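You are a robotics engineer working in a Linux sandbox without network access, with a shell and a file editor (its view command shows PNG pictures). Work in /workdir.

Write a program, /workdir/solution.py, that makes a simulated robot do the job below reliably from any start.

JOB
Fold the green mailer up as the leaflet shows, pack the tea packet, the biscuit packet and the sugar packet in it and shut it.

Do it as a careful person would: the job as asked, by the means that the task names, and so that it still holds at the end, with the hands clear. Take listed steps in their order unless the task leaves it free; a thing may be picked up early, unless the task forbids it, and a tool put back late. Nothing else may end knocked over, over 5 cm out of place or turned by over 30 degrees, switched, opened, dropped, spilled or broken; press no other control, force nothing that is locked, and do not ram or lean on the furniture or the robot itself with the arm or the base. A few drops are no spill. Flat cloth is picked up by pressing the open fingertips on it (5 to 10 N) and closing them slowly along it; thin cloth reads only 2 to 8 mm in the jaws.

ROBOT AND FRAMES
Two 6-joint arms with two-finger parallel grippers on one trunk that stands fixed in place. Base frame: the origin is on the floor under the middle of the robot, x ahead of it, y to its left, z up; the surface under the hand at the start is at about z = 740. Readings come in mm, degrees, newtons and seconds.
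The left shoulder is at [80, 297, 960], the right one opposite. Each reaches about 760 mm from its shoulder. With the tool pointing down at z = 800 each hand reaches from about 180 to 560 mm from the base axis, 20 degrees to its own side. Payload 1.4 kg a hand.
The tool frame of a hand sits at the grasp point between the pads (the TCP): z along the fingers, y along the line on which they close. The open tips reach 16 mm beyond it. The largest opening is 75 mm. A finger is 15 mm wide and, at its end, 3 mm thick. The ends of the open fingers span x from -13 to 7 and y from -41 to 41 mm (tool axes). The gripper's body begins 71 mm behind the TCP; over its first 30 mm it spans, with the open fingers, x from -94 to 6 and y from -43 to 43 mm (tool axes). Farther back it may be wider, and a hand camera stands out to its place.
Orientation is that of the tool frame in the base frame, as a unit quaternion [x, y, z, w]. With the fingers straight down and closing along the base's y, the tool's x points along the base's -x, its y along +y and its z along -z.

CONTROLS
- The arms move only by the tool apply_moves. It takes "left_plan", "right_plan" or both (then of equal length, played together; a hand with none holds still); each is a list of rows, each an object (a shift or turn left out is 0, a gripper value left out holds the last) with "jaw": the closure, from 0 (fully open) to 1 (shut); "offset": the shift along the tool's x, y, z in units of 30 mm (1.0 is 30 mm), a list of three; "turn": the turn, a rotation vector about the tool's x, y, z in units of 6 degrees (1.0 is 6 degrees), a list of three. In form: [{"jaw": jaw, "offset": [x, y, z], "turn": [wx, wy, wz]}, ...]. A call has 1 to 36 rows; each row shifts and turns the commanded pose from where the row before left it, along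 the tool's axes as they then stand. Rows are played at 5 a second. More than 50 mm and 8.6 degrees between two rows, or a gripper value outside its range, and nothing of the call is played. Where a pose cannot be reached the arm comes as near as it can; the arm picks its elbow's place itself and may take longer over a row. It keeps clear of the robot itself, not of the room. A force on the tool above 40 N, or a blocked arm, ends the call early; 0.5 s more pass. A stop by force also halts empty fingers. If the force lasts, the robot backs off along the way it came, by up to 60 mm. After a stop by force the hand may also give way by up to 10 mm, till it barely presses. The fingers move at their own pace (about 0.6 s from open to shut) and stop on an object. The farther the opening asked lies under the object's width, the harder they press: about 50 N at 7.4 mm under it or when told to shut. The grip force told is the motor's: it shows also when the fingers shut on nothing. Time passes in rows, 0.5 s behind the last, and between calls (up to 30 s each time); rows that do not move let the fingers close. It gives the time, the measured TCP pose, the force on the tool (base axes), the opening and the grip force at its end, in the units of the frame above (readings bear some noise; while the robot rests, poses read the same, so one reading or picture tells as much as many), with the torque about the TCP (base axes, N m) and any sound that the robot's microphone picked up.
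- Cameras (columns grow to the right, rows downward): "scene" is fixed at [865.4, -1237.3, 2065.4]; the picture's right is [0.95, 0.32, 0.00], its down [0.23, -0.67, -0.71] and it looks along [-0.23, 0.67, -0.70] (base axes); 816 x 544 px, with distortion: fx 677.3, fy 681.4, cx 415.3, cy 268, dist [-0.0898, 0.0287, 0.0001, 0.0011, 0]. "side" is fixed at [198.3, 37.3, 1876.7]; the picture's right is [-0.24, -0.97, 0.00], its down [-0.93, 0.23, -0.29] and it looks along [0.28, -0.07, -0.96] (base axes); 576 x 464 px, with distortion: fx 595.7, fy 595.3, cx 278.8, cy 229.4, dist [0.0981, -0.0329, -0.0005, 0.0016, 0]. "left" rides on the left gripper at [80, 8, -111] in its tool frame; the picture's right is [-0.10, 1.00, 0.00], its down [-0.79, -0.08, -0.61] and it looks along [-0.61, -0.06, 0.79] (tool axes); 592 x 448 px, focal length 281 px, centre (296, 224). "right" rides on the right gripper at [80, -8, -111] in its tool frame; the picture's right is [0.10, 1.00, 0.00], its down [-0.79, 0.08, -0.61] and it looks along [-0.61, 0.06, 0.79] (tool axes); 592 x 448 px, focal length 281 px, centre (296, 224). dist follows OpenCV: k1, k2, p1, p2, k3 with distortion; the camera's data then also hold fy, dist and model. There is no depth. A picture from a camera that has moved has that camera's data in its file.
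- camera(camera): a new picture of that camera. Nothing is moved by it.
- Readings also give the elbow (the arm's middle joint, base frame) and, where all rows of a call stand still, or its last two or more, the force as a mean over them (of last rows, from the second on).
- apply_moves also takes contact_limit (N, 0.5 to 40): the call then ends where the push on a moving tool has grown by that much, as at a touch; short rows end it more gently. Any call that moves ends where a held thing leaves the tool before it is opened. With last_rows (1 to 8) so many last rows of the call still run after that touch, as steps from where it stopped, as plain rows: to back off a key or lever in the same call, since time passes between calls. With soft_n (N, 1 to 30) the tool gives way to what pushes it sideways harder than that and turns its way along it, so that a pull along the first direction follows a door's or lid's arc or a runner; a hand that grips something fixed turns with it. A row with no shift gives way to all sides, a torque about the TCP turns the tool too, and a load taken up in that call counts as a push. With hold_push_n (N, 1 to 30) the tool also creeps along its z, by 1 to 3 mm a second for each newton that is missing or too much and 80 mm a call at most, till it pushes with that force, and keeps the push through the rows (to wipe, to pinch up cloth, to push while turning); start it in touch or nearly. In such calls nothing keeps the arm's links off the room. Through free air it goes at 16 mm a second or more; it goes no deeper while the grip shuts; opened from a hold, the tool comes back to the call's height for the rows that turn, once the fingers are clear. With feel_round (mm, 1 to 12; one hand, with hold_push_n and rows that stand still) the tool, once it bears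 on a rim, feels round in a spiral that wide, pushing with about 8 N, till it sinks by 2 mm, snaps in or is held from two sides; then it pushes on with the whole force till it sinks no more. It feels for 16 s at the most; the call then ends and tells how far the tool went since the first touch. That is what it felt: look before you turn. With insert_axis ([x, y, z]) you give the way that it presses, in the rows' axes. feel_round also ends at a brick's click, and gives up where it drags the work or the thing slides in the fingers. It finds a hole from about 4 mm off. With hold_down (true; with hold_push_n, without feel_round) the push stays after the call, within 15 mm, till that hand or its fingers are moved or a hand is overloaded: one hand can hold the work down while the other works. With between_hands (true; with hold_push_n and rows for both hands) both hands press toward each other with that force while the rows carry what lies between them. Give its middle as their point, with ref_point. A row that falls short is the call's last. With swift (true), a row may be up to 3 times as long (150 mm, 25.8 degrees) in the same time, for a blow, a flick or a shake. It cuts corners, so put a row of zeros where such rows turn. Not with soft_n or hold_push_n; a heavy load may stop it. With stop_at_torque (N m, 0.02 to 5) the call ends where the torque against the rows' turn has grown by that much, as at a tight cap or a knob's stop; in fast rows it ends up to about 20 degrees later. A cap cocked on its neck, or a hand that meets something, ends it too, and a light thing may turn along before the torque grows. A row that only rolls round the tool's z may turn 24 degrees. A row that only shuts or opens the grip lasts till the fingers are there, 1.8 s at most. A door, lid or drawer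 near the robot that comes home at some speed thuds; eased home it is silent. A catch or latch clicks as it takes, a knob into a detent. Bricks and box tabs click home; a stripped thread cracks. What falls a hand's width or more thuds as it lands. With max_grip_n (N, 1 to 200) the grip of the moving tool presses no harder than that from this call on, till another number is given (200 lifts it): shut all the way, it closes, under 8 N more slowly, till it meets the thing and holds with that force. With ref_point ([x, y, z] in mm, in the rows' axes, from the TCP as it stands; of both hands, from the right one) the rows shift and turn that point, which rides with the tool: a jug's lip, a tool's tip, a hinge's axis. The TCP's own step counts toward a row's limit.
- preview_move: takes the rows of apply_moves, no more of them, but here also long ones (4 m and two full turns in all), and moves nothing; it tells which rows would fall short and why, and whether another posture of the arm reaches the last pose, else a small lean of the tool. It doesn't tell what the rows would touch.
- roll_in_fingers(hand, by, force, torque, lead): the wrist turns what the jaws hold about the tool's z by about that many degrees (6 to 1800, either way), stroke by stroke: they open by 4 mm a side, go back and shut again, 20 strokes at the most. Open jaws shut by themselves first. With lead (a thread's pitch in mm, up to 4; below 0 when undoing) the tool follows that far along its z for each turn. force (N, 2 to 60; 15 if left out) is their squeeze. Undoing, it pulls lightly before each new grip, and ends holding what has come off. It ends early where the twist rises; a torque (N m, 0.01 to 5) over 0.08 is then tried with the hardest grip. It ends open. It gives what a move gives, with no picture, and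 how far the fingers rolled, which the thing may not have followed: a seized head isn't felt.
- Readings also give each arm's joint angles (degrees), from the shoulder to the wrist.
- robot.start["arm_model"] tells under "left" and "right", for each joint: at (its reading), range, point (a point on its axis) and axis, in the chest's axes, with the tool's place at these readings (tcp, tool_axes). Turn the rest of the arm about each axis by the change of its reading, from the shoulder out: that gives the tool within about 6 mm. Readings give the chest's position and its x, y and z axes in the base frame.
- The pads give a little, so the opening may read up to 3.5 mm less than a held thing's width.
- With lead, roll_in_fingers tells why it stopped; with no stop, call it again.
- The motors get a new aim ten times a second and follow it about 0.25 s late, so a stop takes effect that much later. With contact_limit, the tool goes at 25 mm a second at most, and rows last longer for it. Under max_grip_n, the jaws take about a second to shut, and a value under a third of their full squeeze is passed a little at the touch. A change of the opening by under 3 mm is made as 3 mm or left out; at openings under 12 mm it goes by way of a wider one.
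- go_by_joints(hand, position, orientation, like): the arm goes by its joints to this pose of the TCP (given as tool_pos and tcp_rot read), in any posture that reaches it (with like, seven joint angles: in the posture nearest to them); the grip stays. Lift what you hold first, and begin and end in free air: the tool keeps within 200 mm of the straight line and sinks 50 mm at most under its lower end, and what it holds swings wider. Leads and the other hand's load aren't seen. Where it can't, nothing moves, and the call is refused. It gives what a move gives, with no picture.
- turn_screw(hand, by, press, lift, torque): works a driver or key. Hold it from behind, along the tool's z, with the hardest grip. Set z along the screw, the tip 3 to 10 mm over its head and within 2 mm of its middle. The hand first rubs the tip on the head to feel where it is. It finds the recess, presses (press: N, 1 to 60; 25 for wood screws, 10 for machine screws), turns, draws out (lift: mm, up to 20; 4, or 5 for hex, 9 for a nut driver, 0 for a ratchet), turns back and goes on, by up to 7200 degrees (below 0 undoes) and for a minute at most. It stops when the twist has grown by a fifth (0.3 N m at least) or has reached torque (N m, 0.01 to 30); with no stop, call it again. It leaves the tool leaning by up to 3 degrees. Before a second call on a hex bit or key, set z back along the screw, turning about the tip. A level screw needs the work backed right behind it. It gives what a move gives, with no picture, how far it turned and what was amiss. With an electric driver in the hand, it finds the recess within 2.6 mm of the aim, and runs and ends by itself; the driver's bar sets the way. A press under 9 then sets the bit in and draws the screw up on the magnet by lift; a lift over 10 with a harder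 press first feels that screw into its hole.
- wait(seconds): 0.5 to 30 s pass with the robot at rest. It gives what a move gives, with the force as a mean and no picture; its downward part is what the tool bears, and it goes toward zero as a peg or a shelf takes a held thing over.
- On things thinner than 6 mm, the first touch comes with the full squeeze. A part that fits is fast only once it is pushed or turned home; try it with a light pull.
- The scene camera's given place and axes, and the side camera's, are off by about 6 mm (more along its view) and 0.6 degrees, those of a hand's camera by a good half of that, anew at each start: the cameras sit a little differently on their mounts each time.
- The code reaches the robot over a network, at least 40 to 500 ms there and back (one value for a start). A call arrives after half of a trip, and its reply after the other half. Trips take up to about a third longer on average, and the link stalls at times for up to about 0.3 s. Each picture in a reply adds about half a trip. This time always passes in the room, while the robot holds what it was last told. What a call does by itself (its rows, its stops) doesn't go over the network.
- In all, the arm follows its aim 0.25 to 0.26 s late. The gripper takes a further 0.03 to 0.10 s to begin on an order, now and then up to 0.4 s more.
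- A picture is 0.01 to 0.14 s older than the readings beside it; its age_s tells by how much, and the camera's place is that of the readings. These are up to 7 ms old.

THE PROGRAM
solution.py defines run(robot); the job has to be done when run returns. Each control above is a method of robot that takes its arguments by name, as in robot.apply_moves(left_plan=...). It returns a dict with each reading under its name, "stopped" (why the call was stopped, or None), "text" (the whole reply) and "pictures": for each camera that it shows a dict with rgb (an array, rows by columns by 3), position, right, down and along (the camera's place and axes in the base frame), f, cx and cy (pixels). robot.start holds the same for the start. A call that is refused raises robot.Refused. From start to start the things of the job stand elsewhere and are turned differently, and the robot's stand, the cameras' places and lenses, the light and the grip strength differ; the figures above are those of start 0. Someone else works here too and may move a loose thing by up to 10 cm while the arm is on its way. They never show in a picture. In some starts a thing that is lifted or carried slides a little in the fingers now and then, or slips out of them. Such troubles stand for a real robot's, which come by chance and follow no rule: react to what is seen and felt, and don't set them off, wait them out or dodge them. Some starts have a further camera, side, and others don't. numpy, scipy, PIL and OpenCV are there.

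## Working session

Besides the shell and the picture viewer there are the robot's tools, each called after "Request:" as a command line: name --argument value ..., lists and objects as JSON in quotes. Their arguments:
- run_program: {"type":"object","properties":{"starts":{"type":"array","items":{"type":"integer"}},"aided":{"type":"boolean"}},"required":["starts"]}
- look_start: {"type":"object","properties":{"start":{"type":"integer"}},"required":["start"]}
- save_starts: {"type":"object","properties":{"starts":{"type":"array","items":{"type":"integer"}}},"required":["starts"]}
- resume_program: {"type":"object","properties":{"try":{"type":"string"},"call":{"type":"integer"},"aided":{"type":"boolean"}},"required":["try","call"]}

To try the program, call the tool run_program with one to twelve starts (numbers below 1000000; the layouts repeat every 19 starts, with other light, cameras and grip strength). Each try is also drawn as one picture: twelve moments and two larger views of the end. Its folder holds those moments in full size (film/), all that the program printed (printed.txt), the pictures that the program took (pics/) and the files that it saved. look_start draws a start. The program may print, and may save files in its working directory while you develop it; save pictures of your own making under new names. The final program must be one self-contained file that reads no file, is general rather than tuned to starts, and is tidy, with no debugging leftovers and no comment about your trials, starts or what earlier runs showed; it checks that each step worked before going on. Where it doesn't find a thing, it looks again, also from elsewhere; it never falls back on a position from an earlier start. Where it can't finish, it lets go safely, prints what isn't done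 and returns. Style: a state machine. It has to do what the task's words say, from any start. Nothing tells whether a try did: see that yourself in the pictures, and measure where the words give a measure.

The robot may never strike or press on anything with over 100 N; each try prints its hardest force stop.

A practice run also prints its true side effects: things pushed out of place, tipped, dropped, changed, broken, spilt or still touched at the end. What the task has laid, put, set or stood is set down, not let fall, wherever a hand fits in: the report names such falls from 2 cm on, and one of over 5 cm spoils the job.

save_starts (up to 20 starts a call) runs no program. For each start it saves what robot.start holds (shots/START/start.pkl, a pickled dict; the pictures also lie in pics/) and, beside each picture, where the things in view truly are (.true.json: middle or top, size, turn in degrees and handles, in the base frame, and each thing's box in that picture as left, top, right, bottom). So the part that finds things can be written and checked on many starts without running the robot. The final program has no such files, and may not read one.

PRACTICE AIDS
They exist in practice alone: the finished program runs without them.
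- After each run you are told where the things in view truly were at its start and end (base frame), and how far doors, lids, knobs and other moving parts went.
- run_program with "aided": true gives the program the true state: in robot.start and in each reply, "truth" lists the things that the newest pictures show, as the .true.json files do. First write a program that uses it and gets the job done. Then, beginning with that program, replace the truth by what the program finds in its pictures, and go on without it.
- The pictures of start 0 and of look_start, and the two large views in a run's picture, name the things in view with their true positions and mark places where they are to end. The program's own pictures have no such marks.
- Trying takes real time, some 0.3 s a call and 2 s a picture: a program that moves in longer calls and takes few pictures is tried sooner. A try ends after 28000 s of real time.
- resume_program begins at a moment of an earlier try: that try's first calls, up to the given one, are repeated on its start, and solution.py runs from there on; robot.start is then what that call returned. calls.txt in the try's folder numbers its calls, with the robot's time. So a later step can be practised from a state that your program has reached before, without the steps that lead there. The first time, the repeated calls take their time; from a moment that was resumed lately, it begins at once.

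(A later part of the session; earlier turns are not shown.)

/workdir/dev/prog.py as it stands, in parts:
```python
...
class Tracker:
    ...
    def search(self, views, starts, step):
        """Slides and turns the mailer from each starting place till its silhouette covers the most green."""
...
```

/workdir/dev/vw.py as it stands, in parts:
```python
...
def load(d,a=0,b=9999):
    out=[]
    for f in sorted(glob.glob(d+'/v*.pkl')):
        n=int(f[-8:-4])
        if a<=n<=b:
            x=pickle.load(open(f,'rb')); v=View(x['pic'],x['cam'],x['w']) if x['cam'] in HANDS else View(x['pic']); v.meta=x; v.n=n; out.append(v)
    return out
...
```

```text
truly, at the end (base frame, mm): green mailer middle [437.0, 7.0, 741.0], turned -93.0 degrees; tea packet middle [435.0, 10.0, 751.0], turned -5.0 degrees; sugar packet middle [436.0, 7.0, 784.0], turned -180.0 degrees; green mailer left wall top middle [441.0, 98.0, 815.0], turned to 89.7 degrees (shut 90.0, open 0.0); green mailer right wall top middle [432.0, -83.0, 814.0], turned to 91.0 degrees (shut 90.0, open 0.0); green mailer left front ear middle [408.0, 99.0, 777.0], turned to 89.5 degrees (shut 90.0, open 0.0); green mailer right front ear middle [399.0, -81.0, 777.0], turned to 89.5 degrees (shut 90.0, open 0.0); green mailer left outer wall middle [441.0, 101.0, 778.0], turned to 89.6 degrees (shut 90.0, open 0.0); green mailer left lid wing middle [442.0, 86.0, 785.0], turned to 97.3 degrees (shut 90.0, open 0.0); green mailer left inner wall middle [441.0, 94.0, 779.0], turned to 89.7 degrees (shut 90.0, open 0.0); green mailer right outer wall middle [432.0, -86.0, 778.0], turned to 89.6 degrees (shut 90.0, open 0.0); green mailer right inner wall middle [432.0, -79.0, 778.0], turned to 88.5 degrees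 (shut 90.0, open 0.0); green mailer right lid wing middle [435.0, -71.0, 785.0], turned to 96.5 degrees (shut 90.0, open 0.0); green mailer left back ear middle [473.0, 96.0, 776.0], turned to 89.5 degrees (shut 90.0, open 0.0); green mailer right back ear middle [464.0, -84.0, 776.0], turned to 89.5 degrees (shut 90.0, open 0.0); green mailer front wall middle [377.0, 10.0, 778.0], turned to 89.4 degrees (shut 90.0, open 0.0)
truly, parts that move: green mailer front wall turns from 90 (shut) to 0 (open) degrees: -0 at the start, -0 to 145.6 on the way, 89.4 at the end; green mailer right front ear turns from 90 (shut) to 0 (open) degrees: -0 at the start, -25.9 to 147.5 on the way, 89.5 at the end; green mailer left inner wall turns from 90 (shut) to 0 (open) degrees: 0 at the start, -0.1 to 110.5 on the way, 89.7 at the end; green mailer left wall top turns from 90 (shut) to 0 (open) degrees: 0 at the start, -0.1 to 99 on the way, 89.7 at the end; green mailer left front ear turns from 90 (shut) to 0 (open) degrees: -0 at the start, -25.1 to 147.8 on the way, 89.5 at the end; green mailer right outer wall turns from 90 (shut) to 0 (open) degrees: -0 at the start, -0.4 to 90.3 on the way, 89.6 at the end; green mailer left outer wall turns from 90 (shut) to 0 (open) degrees: -0 at the start, -0.4 to 90.4 on the way, 89.6 at the end; green mailer right wall top turns from 90 (shut) to 0 (open) degrees: 0 at the start, 0 to 99.5 on the way, 91 at the end

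start 108: the program ran to its end; ended at 1355 s after 586 calls; force stops 0; side effects: none; picture: runs/103_start108/film.png
truly, at the start (base frame, mm): green mailer middle [421.0, 25.0, 741.0], turned -101.0 degrees; tea packet middle [420.0, 459.0, 748.0], turned -10.0 degrees; green mailer inside top [425.0, 24.0, 743.0], turned -101.0 degrees; biscuit packet middle [582.0, 301.0, 748.0], turned 170.0 degrees; sugar packet middle [393.0, -291.0, 748.0], turned -59.0 degrees; green mailer right front ear middle [306.0, -71.0, 741.0], turned to -0.0 degrees (shut 90.0, open 0.0); green mailer left inner wall middle [462.0, 230.0, 741.0], turned to 0.0 degrees (shut 90.0, open 0.0); green mailer left wall top middle [455.0, 191.0, 741.0], turned to 0.0 degrees (shut 90.0, open 0.0); green mailer front wall middle [328.0, 43.0, 741.0], turned to 0.0 degrees (shut 90.0, open 0.0); green mailer left front ear middle [352.0, 157.0, 741.0], turned to -0.0 degrees (shut 90.0, open 0.0); green mailer right outer wall middle [396.0, -103.0, 741.0], turned to -0.0 degrees (shut 90.0, open 0.0); green mailer left outer wall middle [447.0, 152.0, 741.0], turned to -0.0 degrees (shut 90.0, open 0.0); green mailer right wall top middle [388.0, -142.0, 741.0], turned to 0.0 degrees (shut 90.0, open 0.0); green mailer right inner wall middle [381.0, -180.0, 741.0], turned to 0.0 degrees (shut 90.0, open 0.0); green mailer left back ear middle [536.0, 121.0, 741.0], turned to 0.0 degrees (shut 90.0, open 0.0); green mailer right back ear middle [491.0, -108.0, 741.0], turned to 0.0 degrees (shut 90.0, open 0.0)
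truly, at the end (base frame, mm): green mailer middle [427.0, 12.0, 741.0], turned -90.0 degrees; tea packet middle [429.0, 18.0, 751.0], turned -4.0 degrees; green mailer inside top [431.0, 12.0, 743.0], turned -90.0 degrees; green mailer left wall top middle [428.0, 102.0, 815.0], turned to 89.4 degrees (shut 90.0, open 0.0); green mailer right wall top middle [427.0, -78.0, 815.0], turned to 90.0 degrees (shut 90.0, open 0.0); green mailer left front ear middle [395.0, 102.0, 777.0], turned to 89.5 degrees (shut 90.0, open 0.0); green mailer right front ear middle [394.0, -78.0, 777.0], turned to 89.5 degrees (shut 90.0, open 0.0); green mailer left outer wall middle [428.0, 105.0, 778.0], turned to 89.6 degrees (shut 90.0, open 0.0); green mailer left lid wing middle [429.0, 91.0, 785.0], turned to 96.4 degrees (shut 90.0, open 0.0); green mailer left inner wall middle [428.0, 98.0, 779.0], turned to 90.1 degrees (shut 90.0, open 0.0); green mailer right outer wall middle [427.0, -82.0, 778.0], turned to 89.6 degrees (shut 90.0, open 0.0); green mailer right inner wall middle [427.0, -74.0, 779.0], turned to 89.5 degrees (shut 90.0, open 0.0); green mailer right lid wing middle [429.0, -67.0, 785.0], turned to 96.8 degrees (shut 90.0, open 0.0); green mailer left back ear middle [460.0, 102.0, 776.0], turned to 89.5 degrees (shut 90.0, open 0.0); green mailer right back ear middle [459.0, -78.0, 776.0], turned to 89.5 degrees (shut 90.0, open 0.0); green mailer lid middle [428.0, 12.0, 812.0], turned to 91.5 degrees (shut 90.0, open 0.0)
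truly, parts that move: green mailer right front ear turns from 90 (shut) to 0 (open) degrees: -0 at the start, -44 to 148.4 on the way, 89.5 at the end; green mailer left inner wall turns from 90 (shut) to 0 (open) degrees: 0 at the start, -0.1 to 110 on the way, 90.1 at the end; green mailer left wall top turns from 90 (shut) to 0 (open) degrees: 0 at the start, 0 to 98.6 on the way, 89.4 at the end; green mailer front wall turns from 90 (shut) to 0 (open) degrees: 0 at the start, 0 to 150.9 on the way, 89.4 at the end; green mailer left front ear turns from 90 (shut) to 0 (open) degrees: -0 at the start, -43.6 to 147.4 on the way, 89.5 at the end; green mailer right outer wall turns from 90 (shut) to 0 (open) degrees: -0 at the start, -0.4 to 90.4 on the way, 89.6 at the end; green mailer left outer wall turns from 90 (shut) to 0 (open) degrees: -0 at the start, -0.4 to 90.4 on the way, 89.6 at the end; green mailer right wall top turns from 90 (shut) to 0 (open) degrees: 0 at the start, 0 to 99.2 on the way, 90 at the end

start 109: the program ran to its end; ended at 1190 s after 567 calls; force stops 0; side effects: none; picture: runs/103_start109/film.png
truly, at the start (base frame, mm): green mailer middle [450.0, 16.0, 741.0], turned -32.0 degrees; tea packet middle [426.0, 470.0, 748.0], turned 107.0 degrees; green mailer inside top [452.0, 19.0, 743.0], turned -32.0 degrees; biscuit packet middle [359.0, 266.0, 748.0], turned -28.0 degrees; sugar packet middle [389.0, -223.0, 748.0], turned -89.0 degrees; green mailer left front ear middle [301.0, -2.0, 741.0], turned to -0.0 degrees (shut 90.0, open 0.0); green mailer left back ear middle [402.0, 157.0, 741.0], turned to 0.0 degrees (shut 90.0, open 0.0); green mailer left inner wall middle [273.0,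 127.0, 741.0], turned to 0.0 degrees (shut 90.0, open 0.0); green mailer left wall top middle [306.0, 106.0, 741.0], turned to 0.0 degrees (shut 90.0, open 0.0); green mailer left outer wall middle [340.0, 85.0, 741.0], turned to -0.0 degrees (shut 90.0, open 0.0); green mailer left lid wing middle [459.0, 234.0, 741.0], turned to 0.0 degrees (shut 90.0, open 0.0); green mailer front wall middle [399.0, -65.0, 741.0], turned to 0.0 degrees (shut 90.0, open 0.0); green mailer back wall middle [501.0, 96.0, 741.0], turned to -0.0 degrees (shut 90.0, open 0.0); green mailer lid middle [551.0, 176.0, 741.0], turned to -0.0 degrees (shut 90.0, open 0.0); green mailer right front ear middle [498.0, -126.0, 741.0], turned to -0.0 degrees (shut 90.0, open 0.0); green mailer tuck flap middle [599.0, 252.0, 741.0], turned to -0.0 degrees (shut 90.0, open 0.0)
truly, at the end (base frame, mm): green mailer middle [431.0, 9.0, 741.0], turned -90.0 degrees; tea packet middle [431.0, 12.0, 751.0], turned -2.0 degrees; green mailer inside top [435.0, 9.0, 743.0], turned -90.0 degrees; biscuit packet middle [431.0, 13.0, 768.0], turned -3.0 degrees; sugar packet middle [431.0, 8.0, 784.0], turned 3.0 degrees; green mailer left wall top middle [432.0, 99.0, 815.0], turned to 90.3 degrees (shut 90.0, open 0.0); green mailer right wall top middle [431.0, -81.0, 815.0], turned to 90.3 degrees (shut 90.0, open 0.0); green mailer left front ear middle [399.0, 99.0, 777.0], turned to 89.5 degrees (shut 90.0, open 0.0); green mailer right front ear middle [398.0, -81.0, 777.0], turned to 89.5 degrees (shut 90.0, open 0.0); green mailer left outer wall middle [432.0, 102.0, 778.0], turned to 89.6 degrees (shut 90.0, open 0.0); green mailer left lid wing middle [433.0, 88.0, 785.0], turned to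 96.5 degrees (shut 90.0, open 0.0); green mailer left inner wall middle [432.0, 95.0, 779.0], turned to 89.1 degrees (shut 90.0, open 0.0); green mailer right outer wall middle [431.0, -85.0, 778.0], turned to 89.6 degrees (shut 90.0, open 0.0); green mailer right lid wing middle [432.0, -70.0, 785.0], turned to 96.4 degrees (shut 90.0, open 0.0); green mailer right inner wall middle [431.0, -78.0, 779.0], turned to 89.1 degrees (shut 90.0, open 0.0); green mailer left back ear middle [464.0, 99.0, 776.0], turned to 89.5 degrees (shut 90.0, open 0.0)
truly, parts that move: green mailer left front ear turns from 90 (shut) to 0 (open) degrees: -0 at the start, -30.6 to 151.1 on the way, 89.5 at the end; green mailer left back ear turns from 90 (shut) to 0 (open) degrees: 0 at the start, -29.8 to 151.6 on the way, 89.5 at the end; green mailer left inner wall turns from 90 (shut) to 0 (open) degrees: 0 at the start, -0.1 to 99.5 on the way, 89.1 at the end; green mailer left wall top turns from 90 (shut) to 0 (open) degrees: 0 at the start, -0.1 to 97.1 on the way, 90.3 at the end; green mailer left outer wall turns from 90 (shut) to 0 (open) degrees: -0 at the start, -0.5 to 90.4 on the way, 89.6 at the end; green mailer left lid wing turns from 90 (shut) to 0 (open) degrees: 0 at the start, 0 to 166.5 on the way, 96.5 at the end; green mailer front wall turns from 90 (shut) to 0 (open) degrees: 0 at the start, 0 to 147.8 on the way, 89.4 at the end; green mailer back wall turns from 90 (shut) to 0 (open) degrees: -0 at the start, -0.1 to 147.7 on the way, 91 at the end

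start 110: the program ran to its end; ended at 1279 s after 608 calls; force stops 0; side effects: none; picture: runs/103_start110/film.png
truly, at the start (base frame, mm): green mailer middle [378.0, 95.0, 741.0], turned -77.0 degrees; tea packet middle [565.0, 512.0, 748.0], turned 54.0 degrees; green mailer inside top [382.0, 96.0, 743.0], turned -77.0 degrees; biscuit packet middle [580.0, 391.0, 748.0], turned 90.0 degrees; sugar packet middle [323.0, -192.0, 748.0], turned -120.0 degrees; green mailer right front ear middle [313.0, -40.0, 741.0], turned to -0.0 degrees (shut 90.0, open 0.0); green mailer front wall middle [285.0, 73.0, 741.0], turned to 0.0 degrees (shut 90.0, open 0.0); green mailer right outer wall middle [408.0, -32.0, 741.0], turned to -0.0 degrees (shut 90.0, open 0.0); green mailer right wall top middle [417.0, -70.0, 741.0], turned to 0.0 degrees (shut 90.0, open 0.0); green mailer right inner wall middle [425.0, -109.0, 741.0], turned to 0.0 degrees (shut 90.0, open 0.0); green mailer left front ear middle [260.0, 187.0, 741.0], turned to -0.0 degrees (shut 90.0, open 0.0); green mailer right back ear middle [496.0, 3.0, 741.0], turned to 0.0 degrees (shut 90.0, open 0.0); green mailer back wall middle [471.0, 117.0, 741.0], turned to -0.0 degrees (shut 90.0, open 0.0); green mailer left outer wall middle [349.0, 222.0, 741.0], turned to -0.0 degrees (shut 90.0, open 0.0); green mailer left wall top middle [340.0, 260.0, 741.0], turned to 0.0 degrees (shut 90.0, open 0.0); green mailer left back ear middle [443.0, 230.0, 741.0], turned to 0.0 degrees (shut 90.0, open 0.0)
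truly, at the end (base frame, mm): green mailer middle [420.0, 8.0, 741.0], turned -93.0 degrees; tea packet middle [423.0, 12.0, 751.0], turned -5.0 degrees; biscuit packet middle [419.0, 10.0, 768.0], turned -6.0 degrees; sugar packet middle [425.0, 6.0, 784.0], turned 179.0 degrees; green mailer left wall top middle [425.0, 98.0, 815.0], turned to 90.1 degrees (shut 90.0, open 0.0); green mailer right wall top middle [416.0, -82.0, 815.0], turned to 89.9 degrees (shut 90.0, open 0.0); green mailer left front ear middle [392.0, 99.0, 777.0], turned to 89.5 degrees (shut 90.0, open 0.0); green mailer right front ear middle [383.0, -81.0, 777.0], turned to 89.5 degrees (shut 90.0, open 0.0); green mailer left outer wall middle [425.0, 101.0, 778.0], turned to 89.6 degrees (shut 90.0, open 0.0); green mailer right outer wall middle [416.0, -86.0, 778.0], turned to 89.6 degrees (shut 90.0, open 0.0); green mailer left lid wing middle [426.0, 86.0, 785.0], turned to 96.8 degrees (shut 90.0, open 0.0); green mailer left inner wall middle [425.0, 94.0, 779.0], turned to 89.4 degrees (shut 90.0, open 0.0); green mailer right inner wall middle [416.0, -79.0, 779.0], turned to 89.5 degrees (shut 90.0, open 0.0); green mailer right lid wing middle [418.0, -71.0, 785.0], turned to 97.7 degrees (shut 90.0, open 0.0); green mailer left back ear middle [457.0, 96.0, 776.0], turned to 89.5 degrees (shut 90.0, open 0.0); green mailer lid middle [421.0, 8.0, 812.0], turned to 91.4 degrees (shut 90.0, open 0.0)
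truly, parts that move: green mailer right front ear turns from 90 (shut) to 0 (open) degrees: -0 at the start, -47.8 to 146.6 on the way, 89.5 at the end; green mailer front wall turns from 90 (shut) to 0 (open) degrees: 0 at the start, 0 to 152.5 on the way, 89.4 at the end; green mailer right outer wall turns from 90 (shut) to 0 (open) degrees: -0 at the start, -0.4 to 90.4 on the way, 89.6 at the end; green mailer right wall top turns from 90 (shut) to 0 (open) degrees: 0 at the start, 0 to 99.2 on the way, 89.9 at the end; green mailer right inner wall turns from 90 (shut) to 0 (open) degrees: 0 at the start, 0 to 109.8 on the way, 89.5 at the end; green mailer left front ear turns from 90 (shut) to 0 (open) degrees: -0 at the start, -49.7 to 153.3 on the way, 89.5 at the end; green mailer right back ear turns from 90 (shut) to 0 (open) degrees: 0 at the start, -14.7 to 155.2 on the way, 89.5 at the end; green mailer back wall turns from 90 (shut) to 0 (open) degrees: -0 at the start, -0 to 147.8 on the way, 90.9 at the end

start 111: the program ran to its end; ended at 1148 s after 562 calls; force stops 0; side effects: none; picture: runs/103_start111/film.png
truly, at the start (base frame, mm): green mailer middle [433.0, -37.0, 741.0], turned -33.0 degrees; tea packet middle [538.0, 431.0, 748.0], turned 67.0 degrees; green mailer inside top [435.0, -34.0, 743.0], turned -33.0 degrees; biscuit packet middle [686.0, 314.0, 748.0], turned 78.0 degrees; sugar packet middle [496.0, -397.0, 748.0], turned -78.0 degrees; green mailer left front ear middle [284.0, -52.0, 741.0], turned to -0.0 degrees (shut 90.0, open 0.0); green mailer front wall middle [381.0, -117.0, 741.0], turned to 0.0 degrees (shut 90.0, open 0.0); green mailer left outer wall middle [324.0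, 34.0, 741.0], turned to -0.0 degrees (shut 90.0, open 0.0); green mailer left wall top middle [291.0, 56.0, 741.0], turned to 0.0 degrees (shut 90.0, open 0.0); green mailer right front ear middle [479.0, -179.0, 741.0], turned to -0.0 degrees (shut 90.0, open 0.0); green mailer left inner wall middle [258.0, 77.0, 741.0], turned to 0.0 degrees (shut 90.0, open 0.0); green mailer left back ear middle [387.0, 105.0, 741.0], turned to 0.0 degrees (shut 90.0, open 0.0); green mailer back wall middle [485.0, 43.0, 741.0], turned to -0.0 degrees (shut 90.0, open 0.0); green mailer right outer wall middle [542.0, -108.0, 741.0], turned to -0.0 degrees (shut 90.0, open 0.0); green mailer left lid wing middle [445.0, 181.0, 741.0], turned to 0.0 degrees (shut 90.0, open 0.0); green mailer right wall top middle [575.0, -130.0, 741.0], turned to 0.0 degrees (shut 90.0, open 0.0)
truly, at the end (base frame, mm): green mailer middle [427.0, 13.0, 741.0], turned -93.0 degrees; tea packet middle [431.0, 16.0, 751.0], turned -5.0 degrees; green mailer inside top [431.0, 13.0, 743.0], turned -93.0 degrees; biscuit packet middle [430.0, 16.0, 768.0], turned 175.0 degrees; sugar packet middle [430.0, 11.0, 784.0], turned 0.0 degrees; green mailer left wall top middle [431.0, 103.0, 815.0], turned to 89.6 degrees (shut 90.0, open 0.0); green mailer right wall top middle [423.0, -77.0, 815.0], turned to 90.1 degrees (shut 90.0, open 0.0); green mailer left front ear middle [398.0, 104.0, 777.0], turned to 89.5 degrees (shut 90.0, open 0.0); green mailer right front ear middle [390.0, -76.0, 777.0], turned to 89.5 degrees (shut 90.0, open 0.0); green mailer left outer wall middle [431.0, 106.0, 778.0], turned to 89.6 degrees (shut 90.0, open 0.0); green mailer left lid wing middle [432.0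, 91.0, 785.0], turned to 97.7 degrees (shut 90.0, open 0.0); green mailer left inner wall middle [431.0, 99.0, 779.0], turned to 89.8 degrees (shut 90.0, open 0.0); green mailer right outer wall middle [423.0, -81.0, 778.0], turned to 89.6 degrees (shut 90.0, open 0.0); green mailer right inner wall middle [423.0, -74.0, 779.0], turned to 89.3 degrees (shut 90.0, open 0.0); green mailer right lid wing middle [425.0, -66.0, 785.0], turned to 97.0 degrees (shut 90.0, open 0.0); green mailer left back ear middle [463.0, 101.0, 776.0], turned to 89.5 degrees (shut 90.0, open 0.0)
truly, parts that move: green mailer left front ear turns from 90 (shut) to 0 (open) degrees: -0 at the start, -20.8 to 152 on the way, 89.5 at the end; green mailer front wall turns from 90 (shut) to 0 (open) degrees: 0 at the start, 0 to 144.1 on the way, 89.4 at the end; green mailer left outer wall turns from 90 (shut) to 0 (open) degrees: -0 at the start, -0.5 to 90.4 on the way, 89.6 at the end; green mailer left wall top turns from 90 (shut) to 0 (open) degrees: 0 at the start, -0.2 to 97.6 on the way, 89.6 at the end; green mailer right front ear turns from 90 (shut) to 0 (open) degrees: -0 at the start, -22.6 to 146.9 on the way, 89.5 at the end; green mailer left inner wall turns from 90 (shut) to 0 (open) degrees: 0 at the start, -0.1 to 110.7 on the way, 89.8 at the end; green mailer left back ear turns from 90 (shut) to 0 (open) degrees: 0 at the start, -27.9 to 154.3 on the way, 89.5 at the end; green mailer back wall turns from 90 (shut) to 0 (open) degrees: -0 at the start, -0 to 147.1 on the way, 91 at the end

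start 112: the program ran to its end; ended at 1341 s after 606 calls; force stops 0; side effects: none; picture: runs/103_start112/film.png
truly, at the start (base frame, mm): green mailer middle [492.0, -158.0, 741.0], turned -147.0 degrees; tea packet middle [561.0, 193.0, 748.0], turned -52.0 degrees; green mailer inside top [494.0, -161.0, 743.0], turned -147.0 degrees; biscuit packet middle [360.0, 107.0, 748.0], turned 21.0 degrees; sugar packet middle [350.0, -425.0, 748.0], turned -60.0 degrees; green mailer right inner wall middle [317.0, -272.0, 741.0], turned to 0.0 degrees (shut 90.0, open 0.0); green mailer right wall top middle [350.0, -251.0, 741.0], turned to 0.0 degrees (shut 90.0, open 0.0); green mailer right outer wall middle [383.0, -229.0, 741.0], turned to -0.0 degrees (shut 90.0, open 0.0); green mailer right front ear middle [343.0, -143.0, 741.0], turned to -0.0 degrees (shut 90.0, open 0.0); green mailer right back ear middle [446.0, -301.0, 741.0], turned to 0.0 degrees (shut 90.0, open 0.0); green mailer front wall middle [440.0, -78.0, 741.0], turned to 0.0 degrees (shut 90.0, open 0.0); green mailer right lid wing middle [504.0, -376.0, 741.0], turned to 0.0 degrees (shut 90.0, open 0.0); green mailer back wall middle [544.0, -238.0, 741.0], turned to -0.0 degrees (shut 90.0, open 0.0); green mailer left front ear middle [538.0, -16.0, 741.0], turned to -0.0 degrees (shut 90.0, open 0.0); green mailer lid middle [595.0, -317.0, 741.0], turned to -0.0 degrees (shut 90.0, open 0.0); green mailer left outer wall middle [601.0, -87.0, 741.0], turned to -0.0 degrees (shut 90.0, open 0.0)
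truly, at the end (base frame, mm): green mailer middle [425.0, 12.0, 741.0], turned -92.0 degrees; tea packet middle [426.0, 15.0, 751.0], turned -5.0 degrees; green mailer inside top [429.0, 12.0, 743.0], turned -92.0 degrees; sugar packet middle [428.0, 9.0, 784.0], turned 1.0 degrees; green mailer left wall top middle [428.0, 102.0, 815.0], turned to 89.6 degrees (shut 90.0, open 0.0); green mailer right wall top middle [421.0, -78.0, 815.0], turned to 90.1 degrees (shut 90.0, open 0.0); green mailer left front ear middle [395.0, 103.0, 777.0], turned to 89.5 degrees (shut 90.0, open 0.0); green mailer right front ear middle [388.0, -77.0, 777.0], turned to 89.5 degrees (shut 90.0, open 0.0); green mailer left outer wall middle [428.0, 106.0, 778.0], turned to 89.6 degrees (shut 90.0, open 0.0); green mailer left lid wing middle [429.0, 90.0, 785.0], turned to 97.7 degrees (shut 90.0, open 0.0); green mailer left inner wall middle [428.0, 98.0, 779.0], turned to 89.8 degrees (shut 90.0, open 0.0); green mailer right outer wall middle [421.0, -81.0, 778.0], turned to 89.6 degrees (shut 90.0, open 0.0); green mailer right inner wall middle [421.0, -74.0, 779.0], turned to 89.3 degrees (shut 90.0, open 0.0); green mailer right lid wing middle [423.0, -66.0, 785.0], turned to 98.7 degrees (shut 90.0, open 0.0); green mailer left back ear middle [460.0, 101.0, 776.0], turned to 89.5 degrees (shut 90.0, open 0.0); green mailer lid middle [425.0, 12.0, 812.0], turned to 91.5 degrees (shut 90.0, open 0.0)
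truly, parts that move: green mailer right inner wall turns from 90 (shut) to 0 (open) degrees: 0 at the start, -0.1 to 109.2 on the way, 89.3 at the end; green mailer right wall top turns from 90 (shut) to 0 (open) degrees: 0 at the start, 0 to 99.1 on the way, 90.1 at the end; green mailer right outer wall turns from 90 (shut) to 0 (open) degrees: -0 at the start, -0.4 to 90.3 on the way, 89.6 at the end; green mailer right front ear turns from 90 (shut) to 0 (open) degrees: -0 at the start, -44.3 to 146.1 on the way, 89.5 at the end; green mailer right back ear turns from 90 (shut) to 0 (open) degrees: 0 at the start, -15.3 to 151.6 on the way, 89.5 at the end; green mailer front wall turns from 90 (shut) to 0 (open) degrees: 0 at the start, 0 to 151 on the way, 89.4 at the end; green mailer right lid wing turns from 90 (shut) to 0 (open) degrees: 0 at the start, -45 to 169.5 on the way, 98.7 at the end; green mailer back wall turns from 90 (shut) to 0 (open) degrees: -0 at the start, -0 to 148 on the way, 90.8 at the end

start 113: the program ran to its end; ended at 1275 s after 633 calls; force stops 1, the hardest at 40 N; side effects: none; picture: runs/103_start113/film.png
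truly, at the start (base frame, mm): green mailer middle [524.0, -123.0, 741.0], turned 35.0 degrees; tea packet middle [349.0, 245.0, 748.0], turned -157.0 degrees; green mailer inside top [521.0, -120.0, 743.0], turned 35.0 degrees; biscuit packet middle [486.0, 238.0, 748.0], turned -8.0 degrees; sugar packet middle [334.0, -465.0, 748.0], turned -63.0 degrees; green mailer left lid wing middle [326.0, -31.0, 741.0], turned to 0.0 degrees (shut 90.0, open 0.0); green mailer tuck flap middle [363.0, 106.0, 741.0], turned to -0.0 degrees (shut 90.0, open 0.0); green mailer left inner wall middle [352.0, -243.0, 741.0], turned to 0.0 degrees (shut 90.0, open 0.0); green mailer left wall top middle [384.0, -220.0, 741.0], turned to 0.0 degrees (shut 90.0, open 0.0); green mailer left outer wall middle [417.0, -198.0, 741.0], turned to -0.0 degrees (shut 90.0, open 0.0); green mailer left back ear middle [374.0, -113.0, 741.0], turned to 0.0 degrees (shut 90.0, open 0.0); green mailer lid middle [415.0, 32.0, 741.0], turned to -0.0 degrees (shut 90.0, open 0.0); green mailer left front ear middle [482.0, -267.0, 741.0], turned to -0.0 degrees (shut 90.0, open 0.0); green mailer back wall middle [469.0, -45.0, 741.0], turned to -0.0 degrees (shut 90.0, open 0.0); green mailer right lid wing middle [505.0, 95.0, 741.0], turned to 0.0 degrees (shut 90.0, open 0.0); green mailer front wall middle [578.0, -201.0, 741.0], turned to 0.0 degrees (shut 90.0, open 0.0)
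truly, at the end (base frame, mm): green mailer middle [429.0, 13.0, 741.0], turned -92.0 degrees; tea packet middle [429.0, 19.0, 751.0], turned 175.0 degrees; green mailer inside top [433.0, 13.0, 743.0], turned -92.0 degrees; biscuit packet middle [430.0, 17.0, 768.0], turned -5.0 degrees; sugar packet middle [429.0, 13.0, 784.0], turned 0.0 degrees; green mailer left wall top middle [433.0, 103.0, 815.0], turned to 89.2 degrees (shut 90.0, open 0.0); green mailer left front ear middle [400.0, 104.0, 777.0], turned to 89.5 degrees (shut 90.0, open 0.0); green mailer right wall top middle [425.0, -77.0, 814.0], turned to 90.9 degrees (shut 90.0, open 0.0); green mailer left outer wall middle [433.0, 106.0, 778.0], turned to 89.6 degrees (shut 90.0, open 0.0); green mailer left lid wing middle [434.0, 92.0, 785.0], turned to 96.1 degrees (shut 90.0, open 0.0); green mailer right front ear middle [393.0, -76.0, 777.0], turned to 89.5 degrees (shut 90.0, open 0.0); green mailer left inner wall middle [433.0, 99.0, 779.0], turned to 90.3 degrees (shut 90.0, open 0.0); green mailer right outer wall middle [425.0, -81.0, 778.0], turned to 89.6 degrees (shut 90.0, open 0.0); green mailer right inner wall middle [426.0, -74.0, 778.0], turned to 88.5 degrees (shut 90.0, open 0.0); green mailer right lid wing middle [428.0, -66.0, 785.0], turned to 96.6 degrees (shut 90.0, open 0.0); green mailer left back ear middle [465.0, 101.0, 776.0], turned to 89.5 degrees (shut 90.0, open 0.0)
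truly, parts that move: green mailer left lid wing turns from 90 (shut) to 0 (open) degrees: 0 at the start, 0 to 166.1 on the way, 96.1 at the end; green mailer tuck flap turns from 90 (shut) to 0 (open) degrees: -0 at the start, -0 to 114.5 on the way, 88.1 at the end; green mailer left inner wall turns from 90 (shut) to 0 (open) degrees: 0 at the start, -0.1 to 109.8 on the way, 90.3 at the end; green mailer left wall top turns from 90 (shut) to 0 (open) degrees: 0 at the start, -0.1 to 95.6 on the way, 89.2 at the end; green mailer left outer wall turns from 90 (shut) to 0 (open) degrees: -0 at the start, -0.6 to 90.4 on the way, 89.6 at the end; green mailer left back ear turns from 90 (shut) to 0 (open) degrees: 0 at the start, -28.1 to 151.1 on the way, 89.5 at the end; green mailer lid turns from 90 (shut) to 0 (open) degrees: -0 at the start, -26.3 to 91.5 on the way, 91.5 at the end; green mailer left front ear turns from 90 (shut) to 0 (open) degrees: -0 at the start, -25.5 to 149.7 on the way, 89.5 at the end
```

```bash
cd /workdir; cmp solution.py dev/prog_103.py && echo same; for s in 102 103 104 105 106 107 108 109 110 111 112 113; do echo "== $s: $(cat runs/103_start$s/printed.txt 2>/dev/null | cut -c1-200 | tr '\n' ';')"; done; ls runs/103_start108; ls runs/103_start108/film; ls runs/103_start108/pics | tail -30 | tr '\n' ' '
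```

```text
same
== 102: 
== 103: 
== 104: 
== 105: 
== 106: 
== 107: 
== 108: 
== 109: 
== 110: 
== 111: 
== 112: 
== 113: 
calls.txt
film
film.png
pics
printed.txt
solution.py
00_0s.png
01_36s.png
02_83s.png
03_128s.png
04_185s.png
05_300s.png
06_459s.png
07_701s.png
08_822s.png
09_960s.png
10_1183s.png
11_1355s.png
529_right.json 529_right.png 532_left.json 532_left.png 534_right.json 534_right.png 544_right.json 544_right.png 552_left.json 552_left.png 553_right.json 553_right.png 555_left.json 555_left.png 580_left.json 580_left.png 581_right.json 581_right.png 606_left.json 606_left.png 607_right.json 607_right.png 623_left.json 623_left.png 624_right.json 624_right.png 645_left.json 645_left.png 646_right.json 646_right.png 
```

View /workdir/runs/103_start108/film.png

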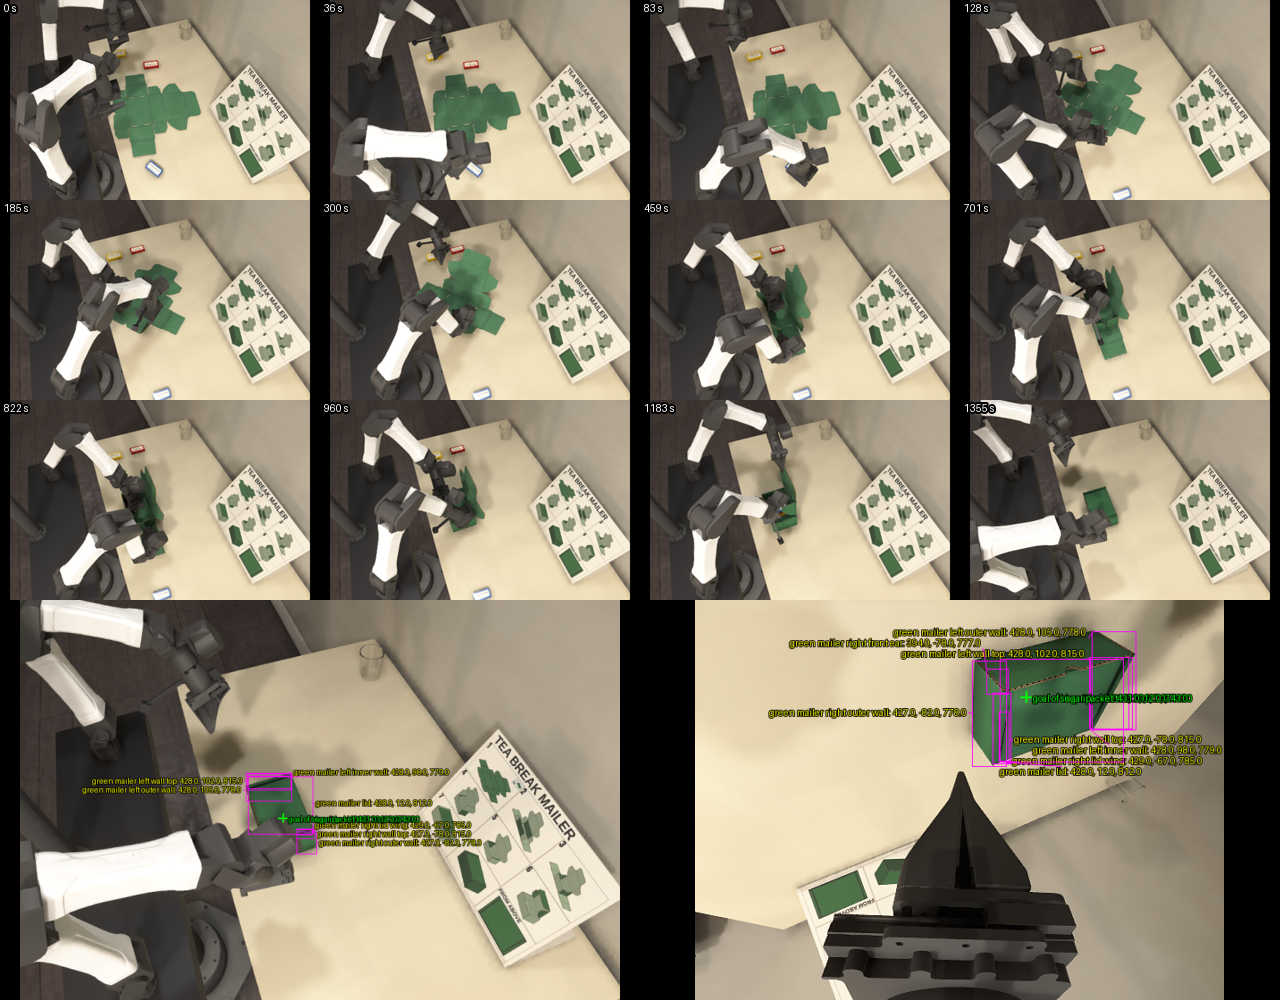

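```bash
cd /workdir; cat > /tmp/v1.py <<'EOF'
import cv2,numpy as np,glob,json,os,re
rows=[]
for s in (102,107,108,112):
    fs=sorted(glob.glob(f'runs/103_start{s}/pics/*.json'))
    out=[]
    for f in fs:
        if 'true' in f or not re.search('left|right',f): continue
        d=json.load(open(f)); c=d.get('camera',d)
        p=np.array(c.get('position',[0,0,0])); n=int(os.path.basename(f).split('_')[0])
        out.append((n,f,p,np.array(c.get('along',[0,0,0]))))
    last=out[-1][0]
    sel=[o for o in out if o[0]>last-190 and o[3][2]<-0.85 and abs(o[2][1])<130 and 300<o[2][0]<520 and o[2][2]>960]
    print(s,[(o[0],o[2].round().tolist()) for o in sel])
    ims=[]
    for o in sel[-3:]:
        im=cv2.resize(cv2.imread(o[1][:-5]+'.png'),None,fx=.6,fy=.6,interpolation=cv2.INTER_AREA); cv2.putText(im,f'{s} {o[0]}',(5,20),0,.6,(0,255,255),2); ims.append(im)
    while len(ims)<3: ims.append(np.zeros((269,355,3),np.uint8))
    rows.append(np.hstack(ims))
cv2.imwrite('tmp/a.png',np.vstack(rows))
ims=[]
for s in range(102,114):
    f=sorted(glob.glob(f'runs/103_start{s}/pics/*_right.png'))[-1]
    im=cv2.resize(cv2.imread(f)[:300,150:550],None,fx=.8,fy=.8,interpolation=cv2.INTER_AREA); cv2.putText(im,f'{s}',(5,20),0,.6,(0,255,255),2); ims.append(im)
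cv2.imwrite('tmp/b.png',np.vstack([np.hstack(ims[i:i+4]) for i in (0,4,8)]))
EOF
python3 /tmp/v1.py
```

```text
102 []
107 []
108 []
112 []
```

View /workdir/tmp/a.png

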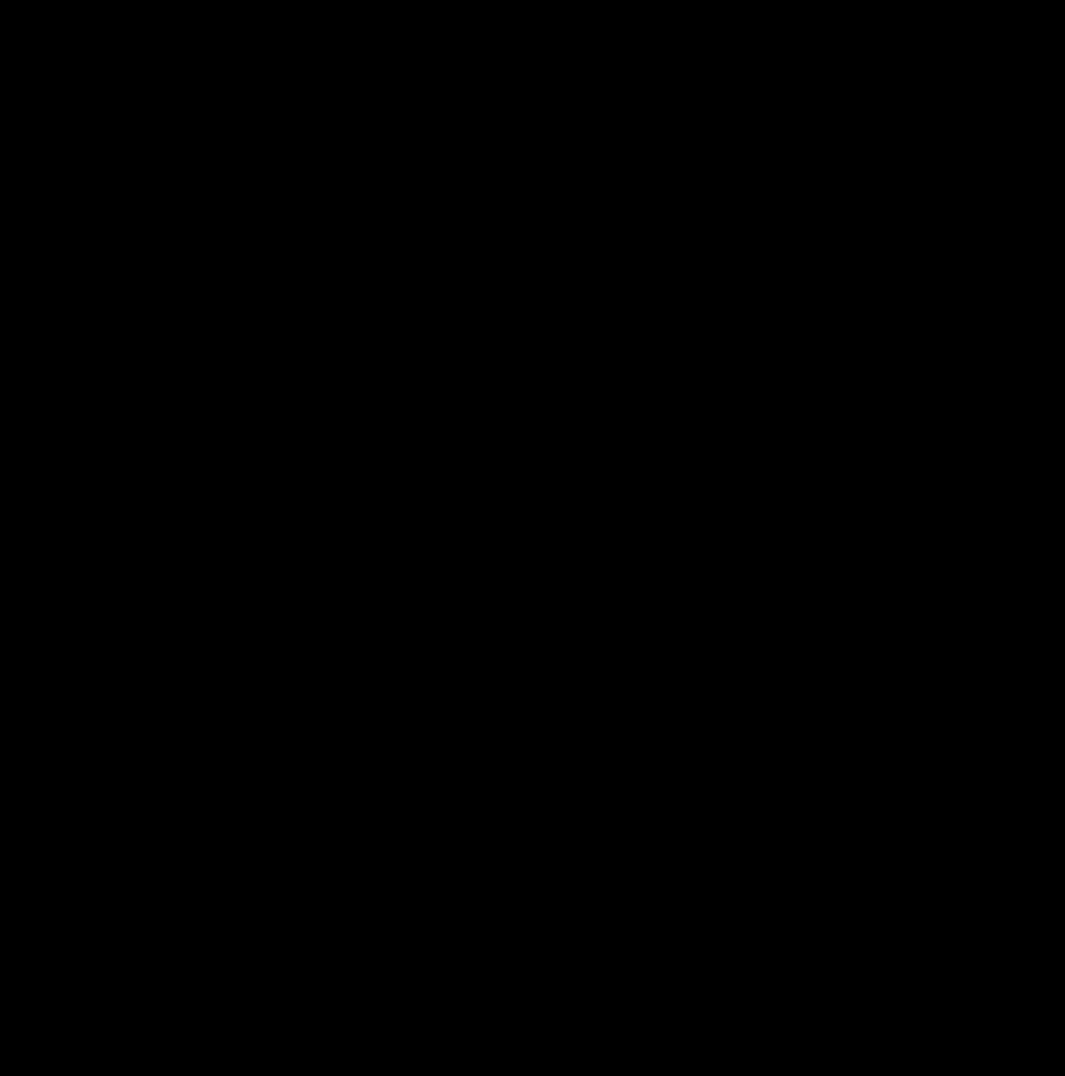

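View /workdir/tmp/b.png

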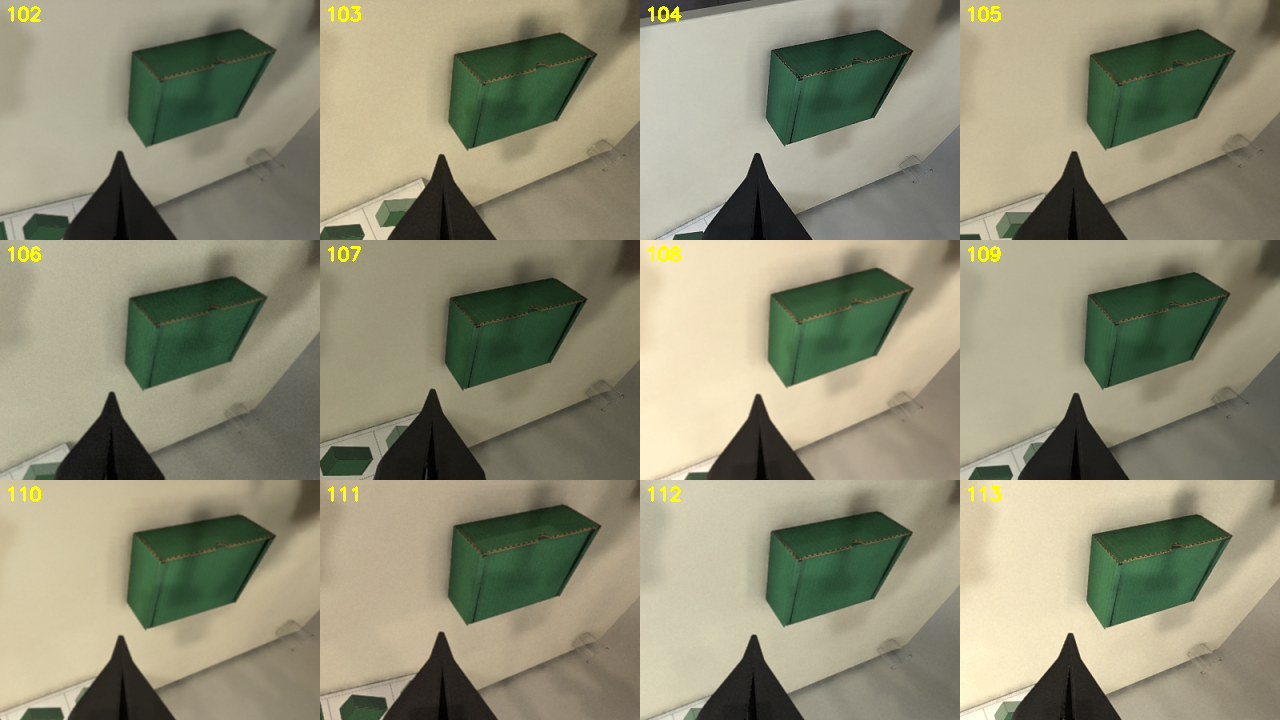

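```bash
cd /workdir; cat runs/103_start108/pics/555_left.json | head -c 600; echo; cat > /tmp/v2.py <<'EOF'
import cv2,numpy as np,glob,os
rows=[]
for s in (102,107,108,112):
    fs=sorted(glob.glob(f'runs/103_start{s}/pics/*_left.png')+glob.glob(f'runs/103_start{s}/pics/*_right.png'))
    print(s,[os.path.basename(f)[:-4] for f in fs[-26:]])
    ims=[]
    for f in fs[-24:-8]:
        im=cv2.resize(cv2.imread(f),None,fx=.26,fy=.26,interpolation=cv2.INTER_AREA); cv2.putText(im,f'{s} {os.path.basename(f)[:5]}',(2,12),0,.4,(0,0,255),1); ims.append(im)
    rows+=[np.hstack(ims[:8]),np.hstack(ims[8:])]
cv2.imwrite('tmp/a.png',np.vstack(rows))
EOF
python3 /tmp/v2.py
```

```text
{"position": [378.3, 46.3, 987.3], "right": [0.9528, -0.0588, 0.2979], "down": [-0.2285, -0.7849, 0.5759], "along": [0.1999, -0.6169, -0.7613], "f": 280.9, "cx": 296.0, "cy": 224.0, "age_s": 0.13}
102 ['444_right', '488_left', '489_right', '491_left', '500_left', '508_left', '509_right', '512_left', '514_left', '526_left', '534_left', '535_right', '537_left', '539_right', '550_right', '558_left', '559_right', '561_left', '584_left', '585_right', '610_left', '611_right', '626_left', '627_right', '651_left', '652_right']
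107 ['431_right', '433_left', '444_left', '452_left', '453_right', '455_right', '457_left', '470_left', '479_left', '480_right', '482_right', '484_right', '499_right', '508_left', '509_right', '511_right', '528_left', '529_right', '552_left', '553_right', '577_left', '578_right', '594_left', '595_right', '617_left', '618_right']
108 ['445_right', '484_left', '485_right', '487_left', '497_left', '506_left', '507_right', '509_left', '511_left', '520_left', '528_left', '529_right', '532_left', '534_right', '544_right', '552_left', '553_right', '555_left', '580_left', '581_right', '606_left', '607_right', '623_left', '624_right', '645_left', '646_right']
112 ['487_right', '489_left', '500_left', '508_left', '509_right', '511_left', '513_left', '524_left', '532_left', '533_right', '535_left', '537_right', '547_right', '556_left', '557_right', '559_left', '574_left', '575_right', '597_left', '598_right', '622_left', '623_right', '639_left', '640_right', '664_left', '665_right']
```

View /workdir/tmp/a.png

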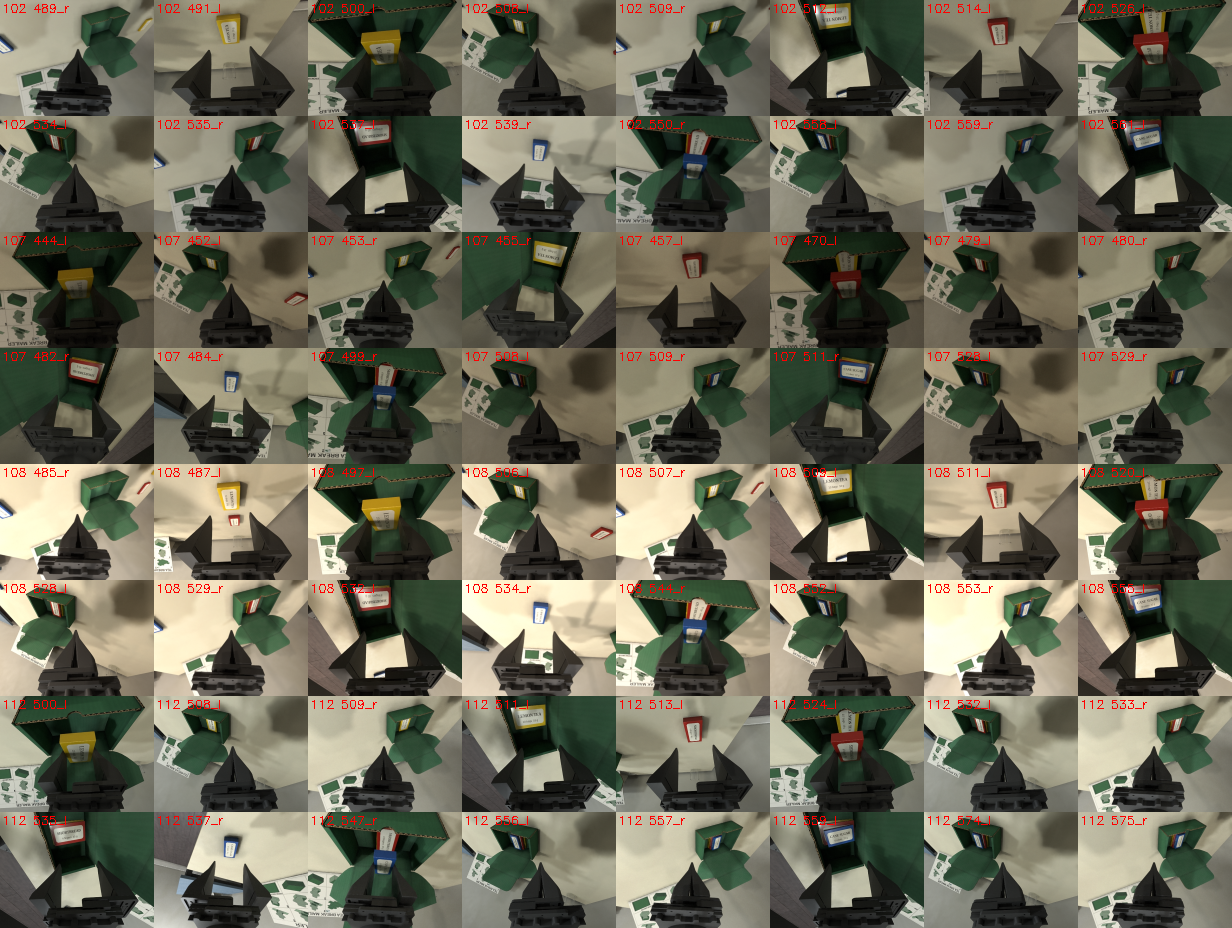

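```bash
cd /workdir; for s in 104 107 113; do echo "== $s"; grep -iE "stop|force|limit" runs/103_start$s/calls.txt | cut -c1-160 | head; done; cut -d' ' -f4- runs/103_start1*/calls.txt | sort | uniq -c | sort -rn | head; grep -nE "open\(|pickle|truth|import " solution.py; grep -nE "#" solution.py | grep -viE "^[0-9]+:# -{10}" | grep -iE "start|trial|run |earlier|debug|todo" | head
```

```text
== 104
== 107
== 113
   5223 apply_moves
   1066 camera
    731 wait
    108 go_by_joints
6:from collections import namedtuple
7:from contextlib import suppress
8:from copy import deepcopy
10:import cv2
11:import numpy as np
12:from scipy.linalg import block_diag
13:from scipy.optimize import least_squares
14:from scipy.spatial.transform import Rotation
```

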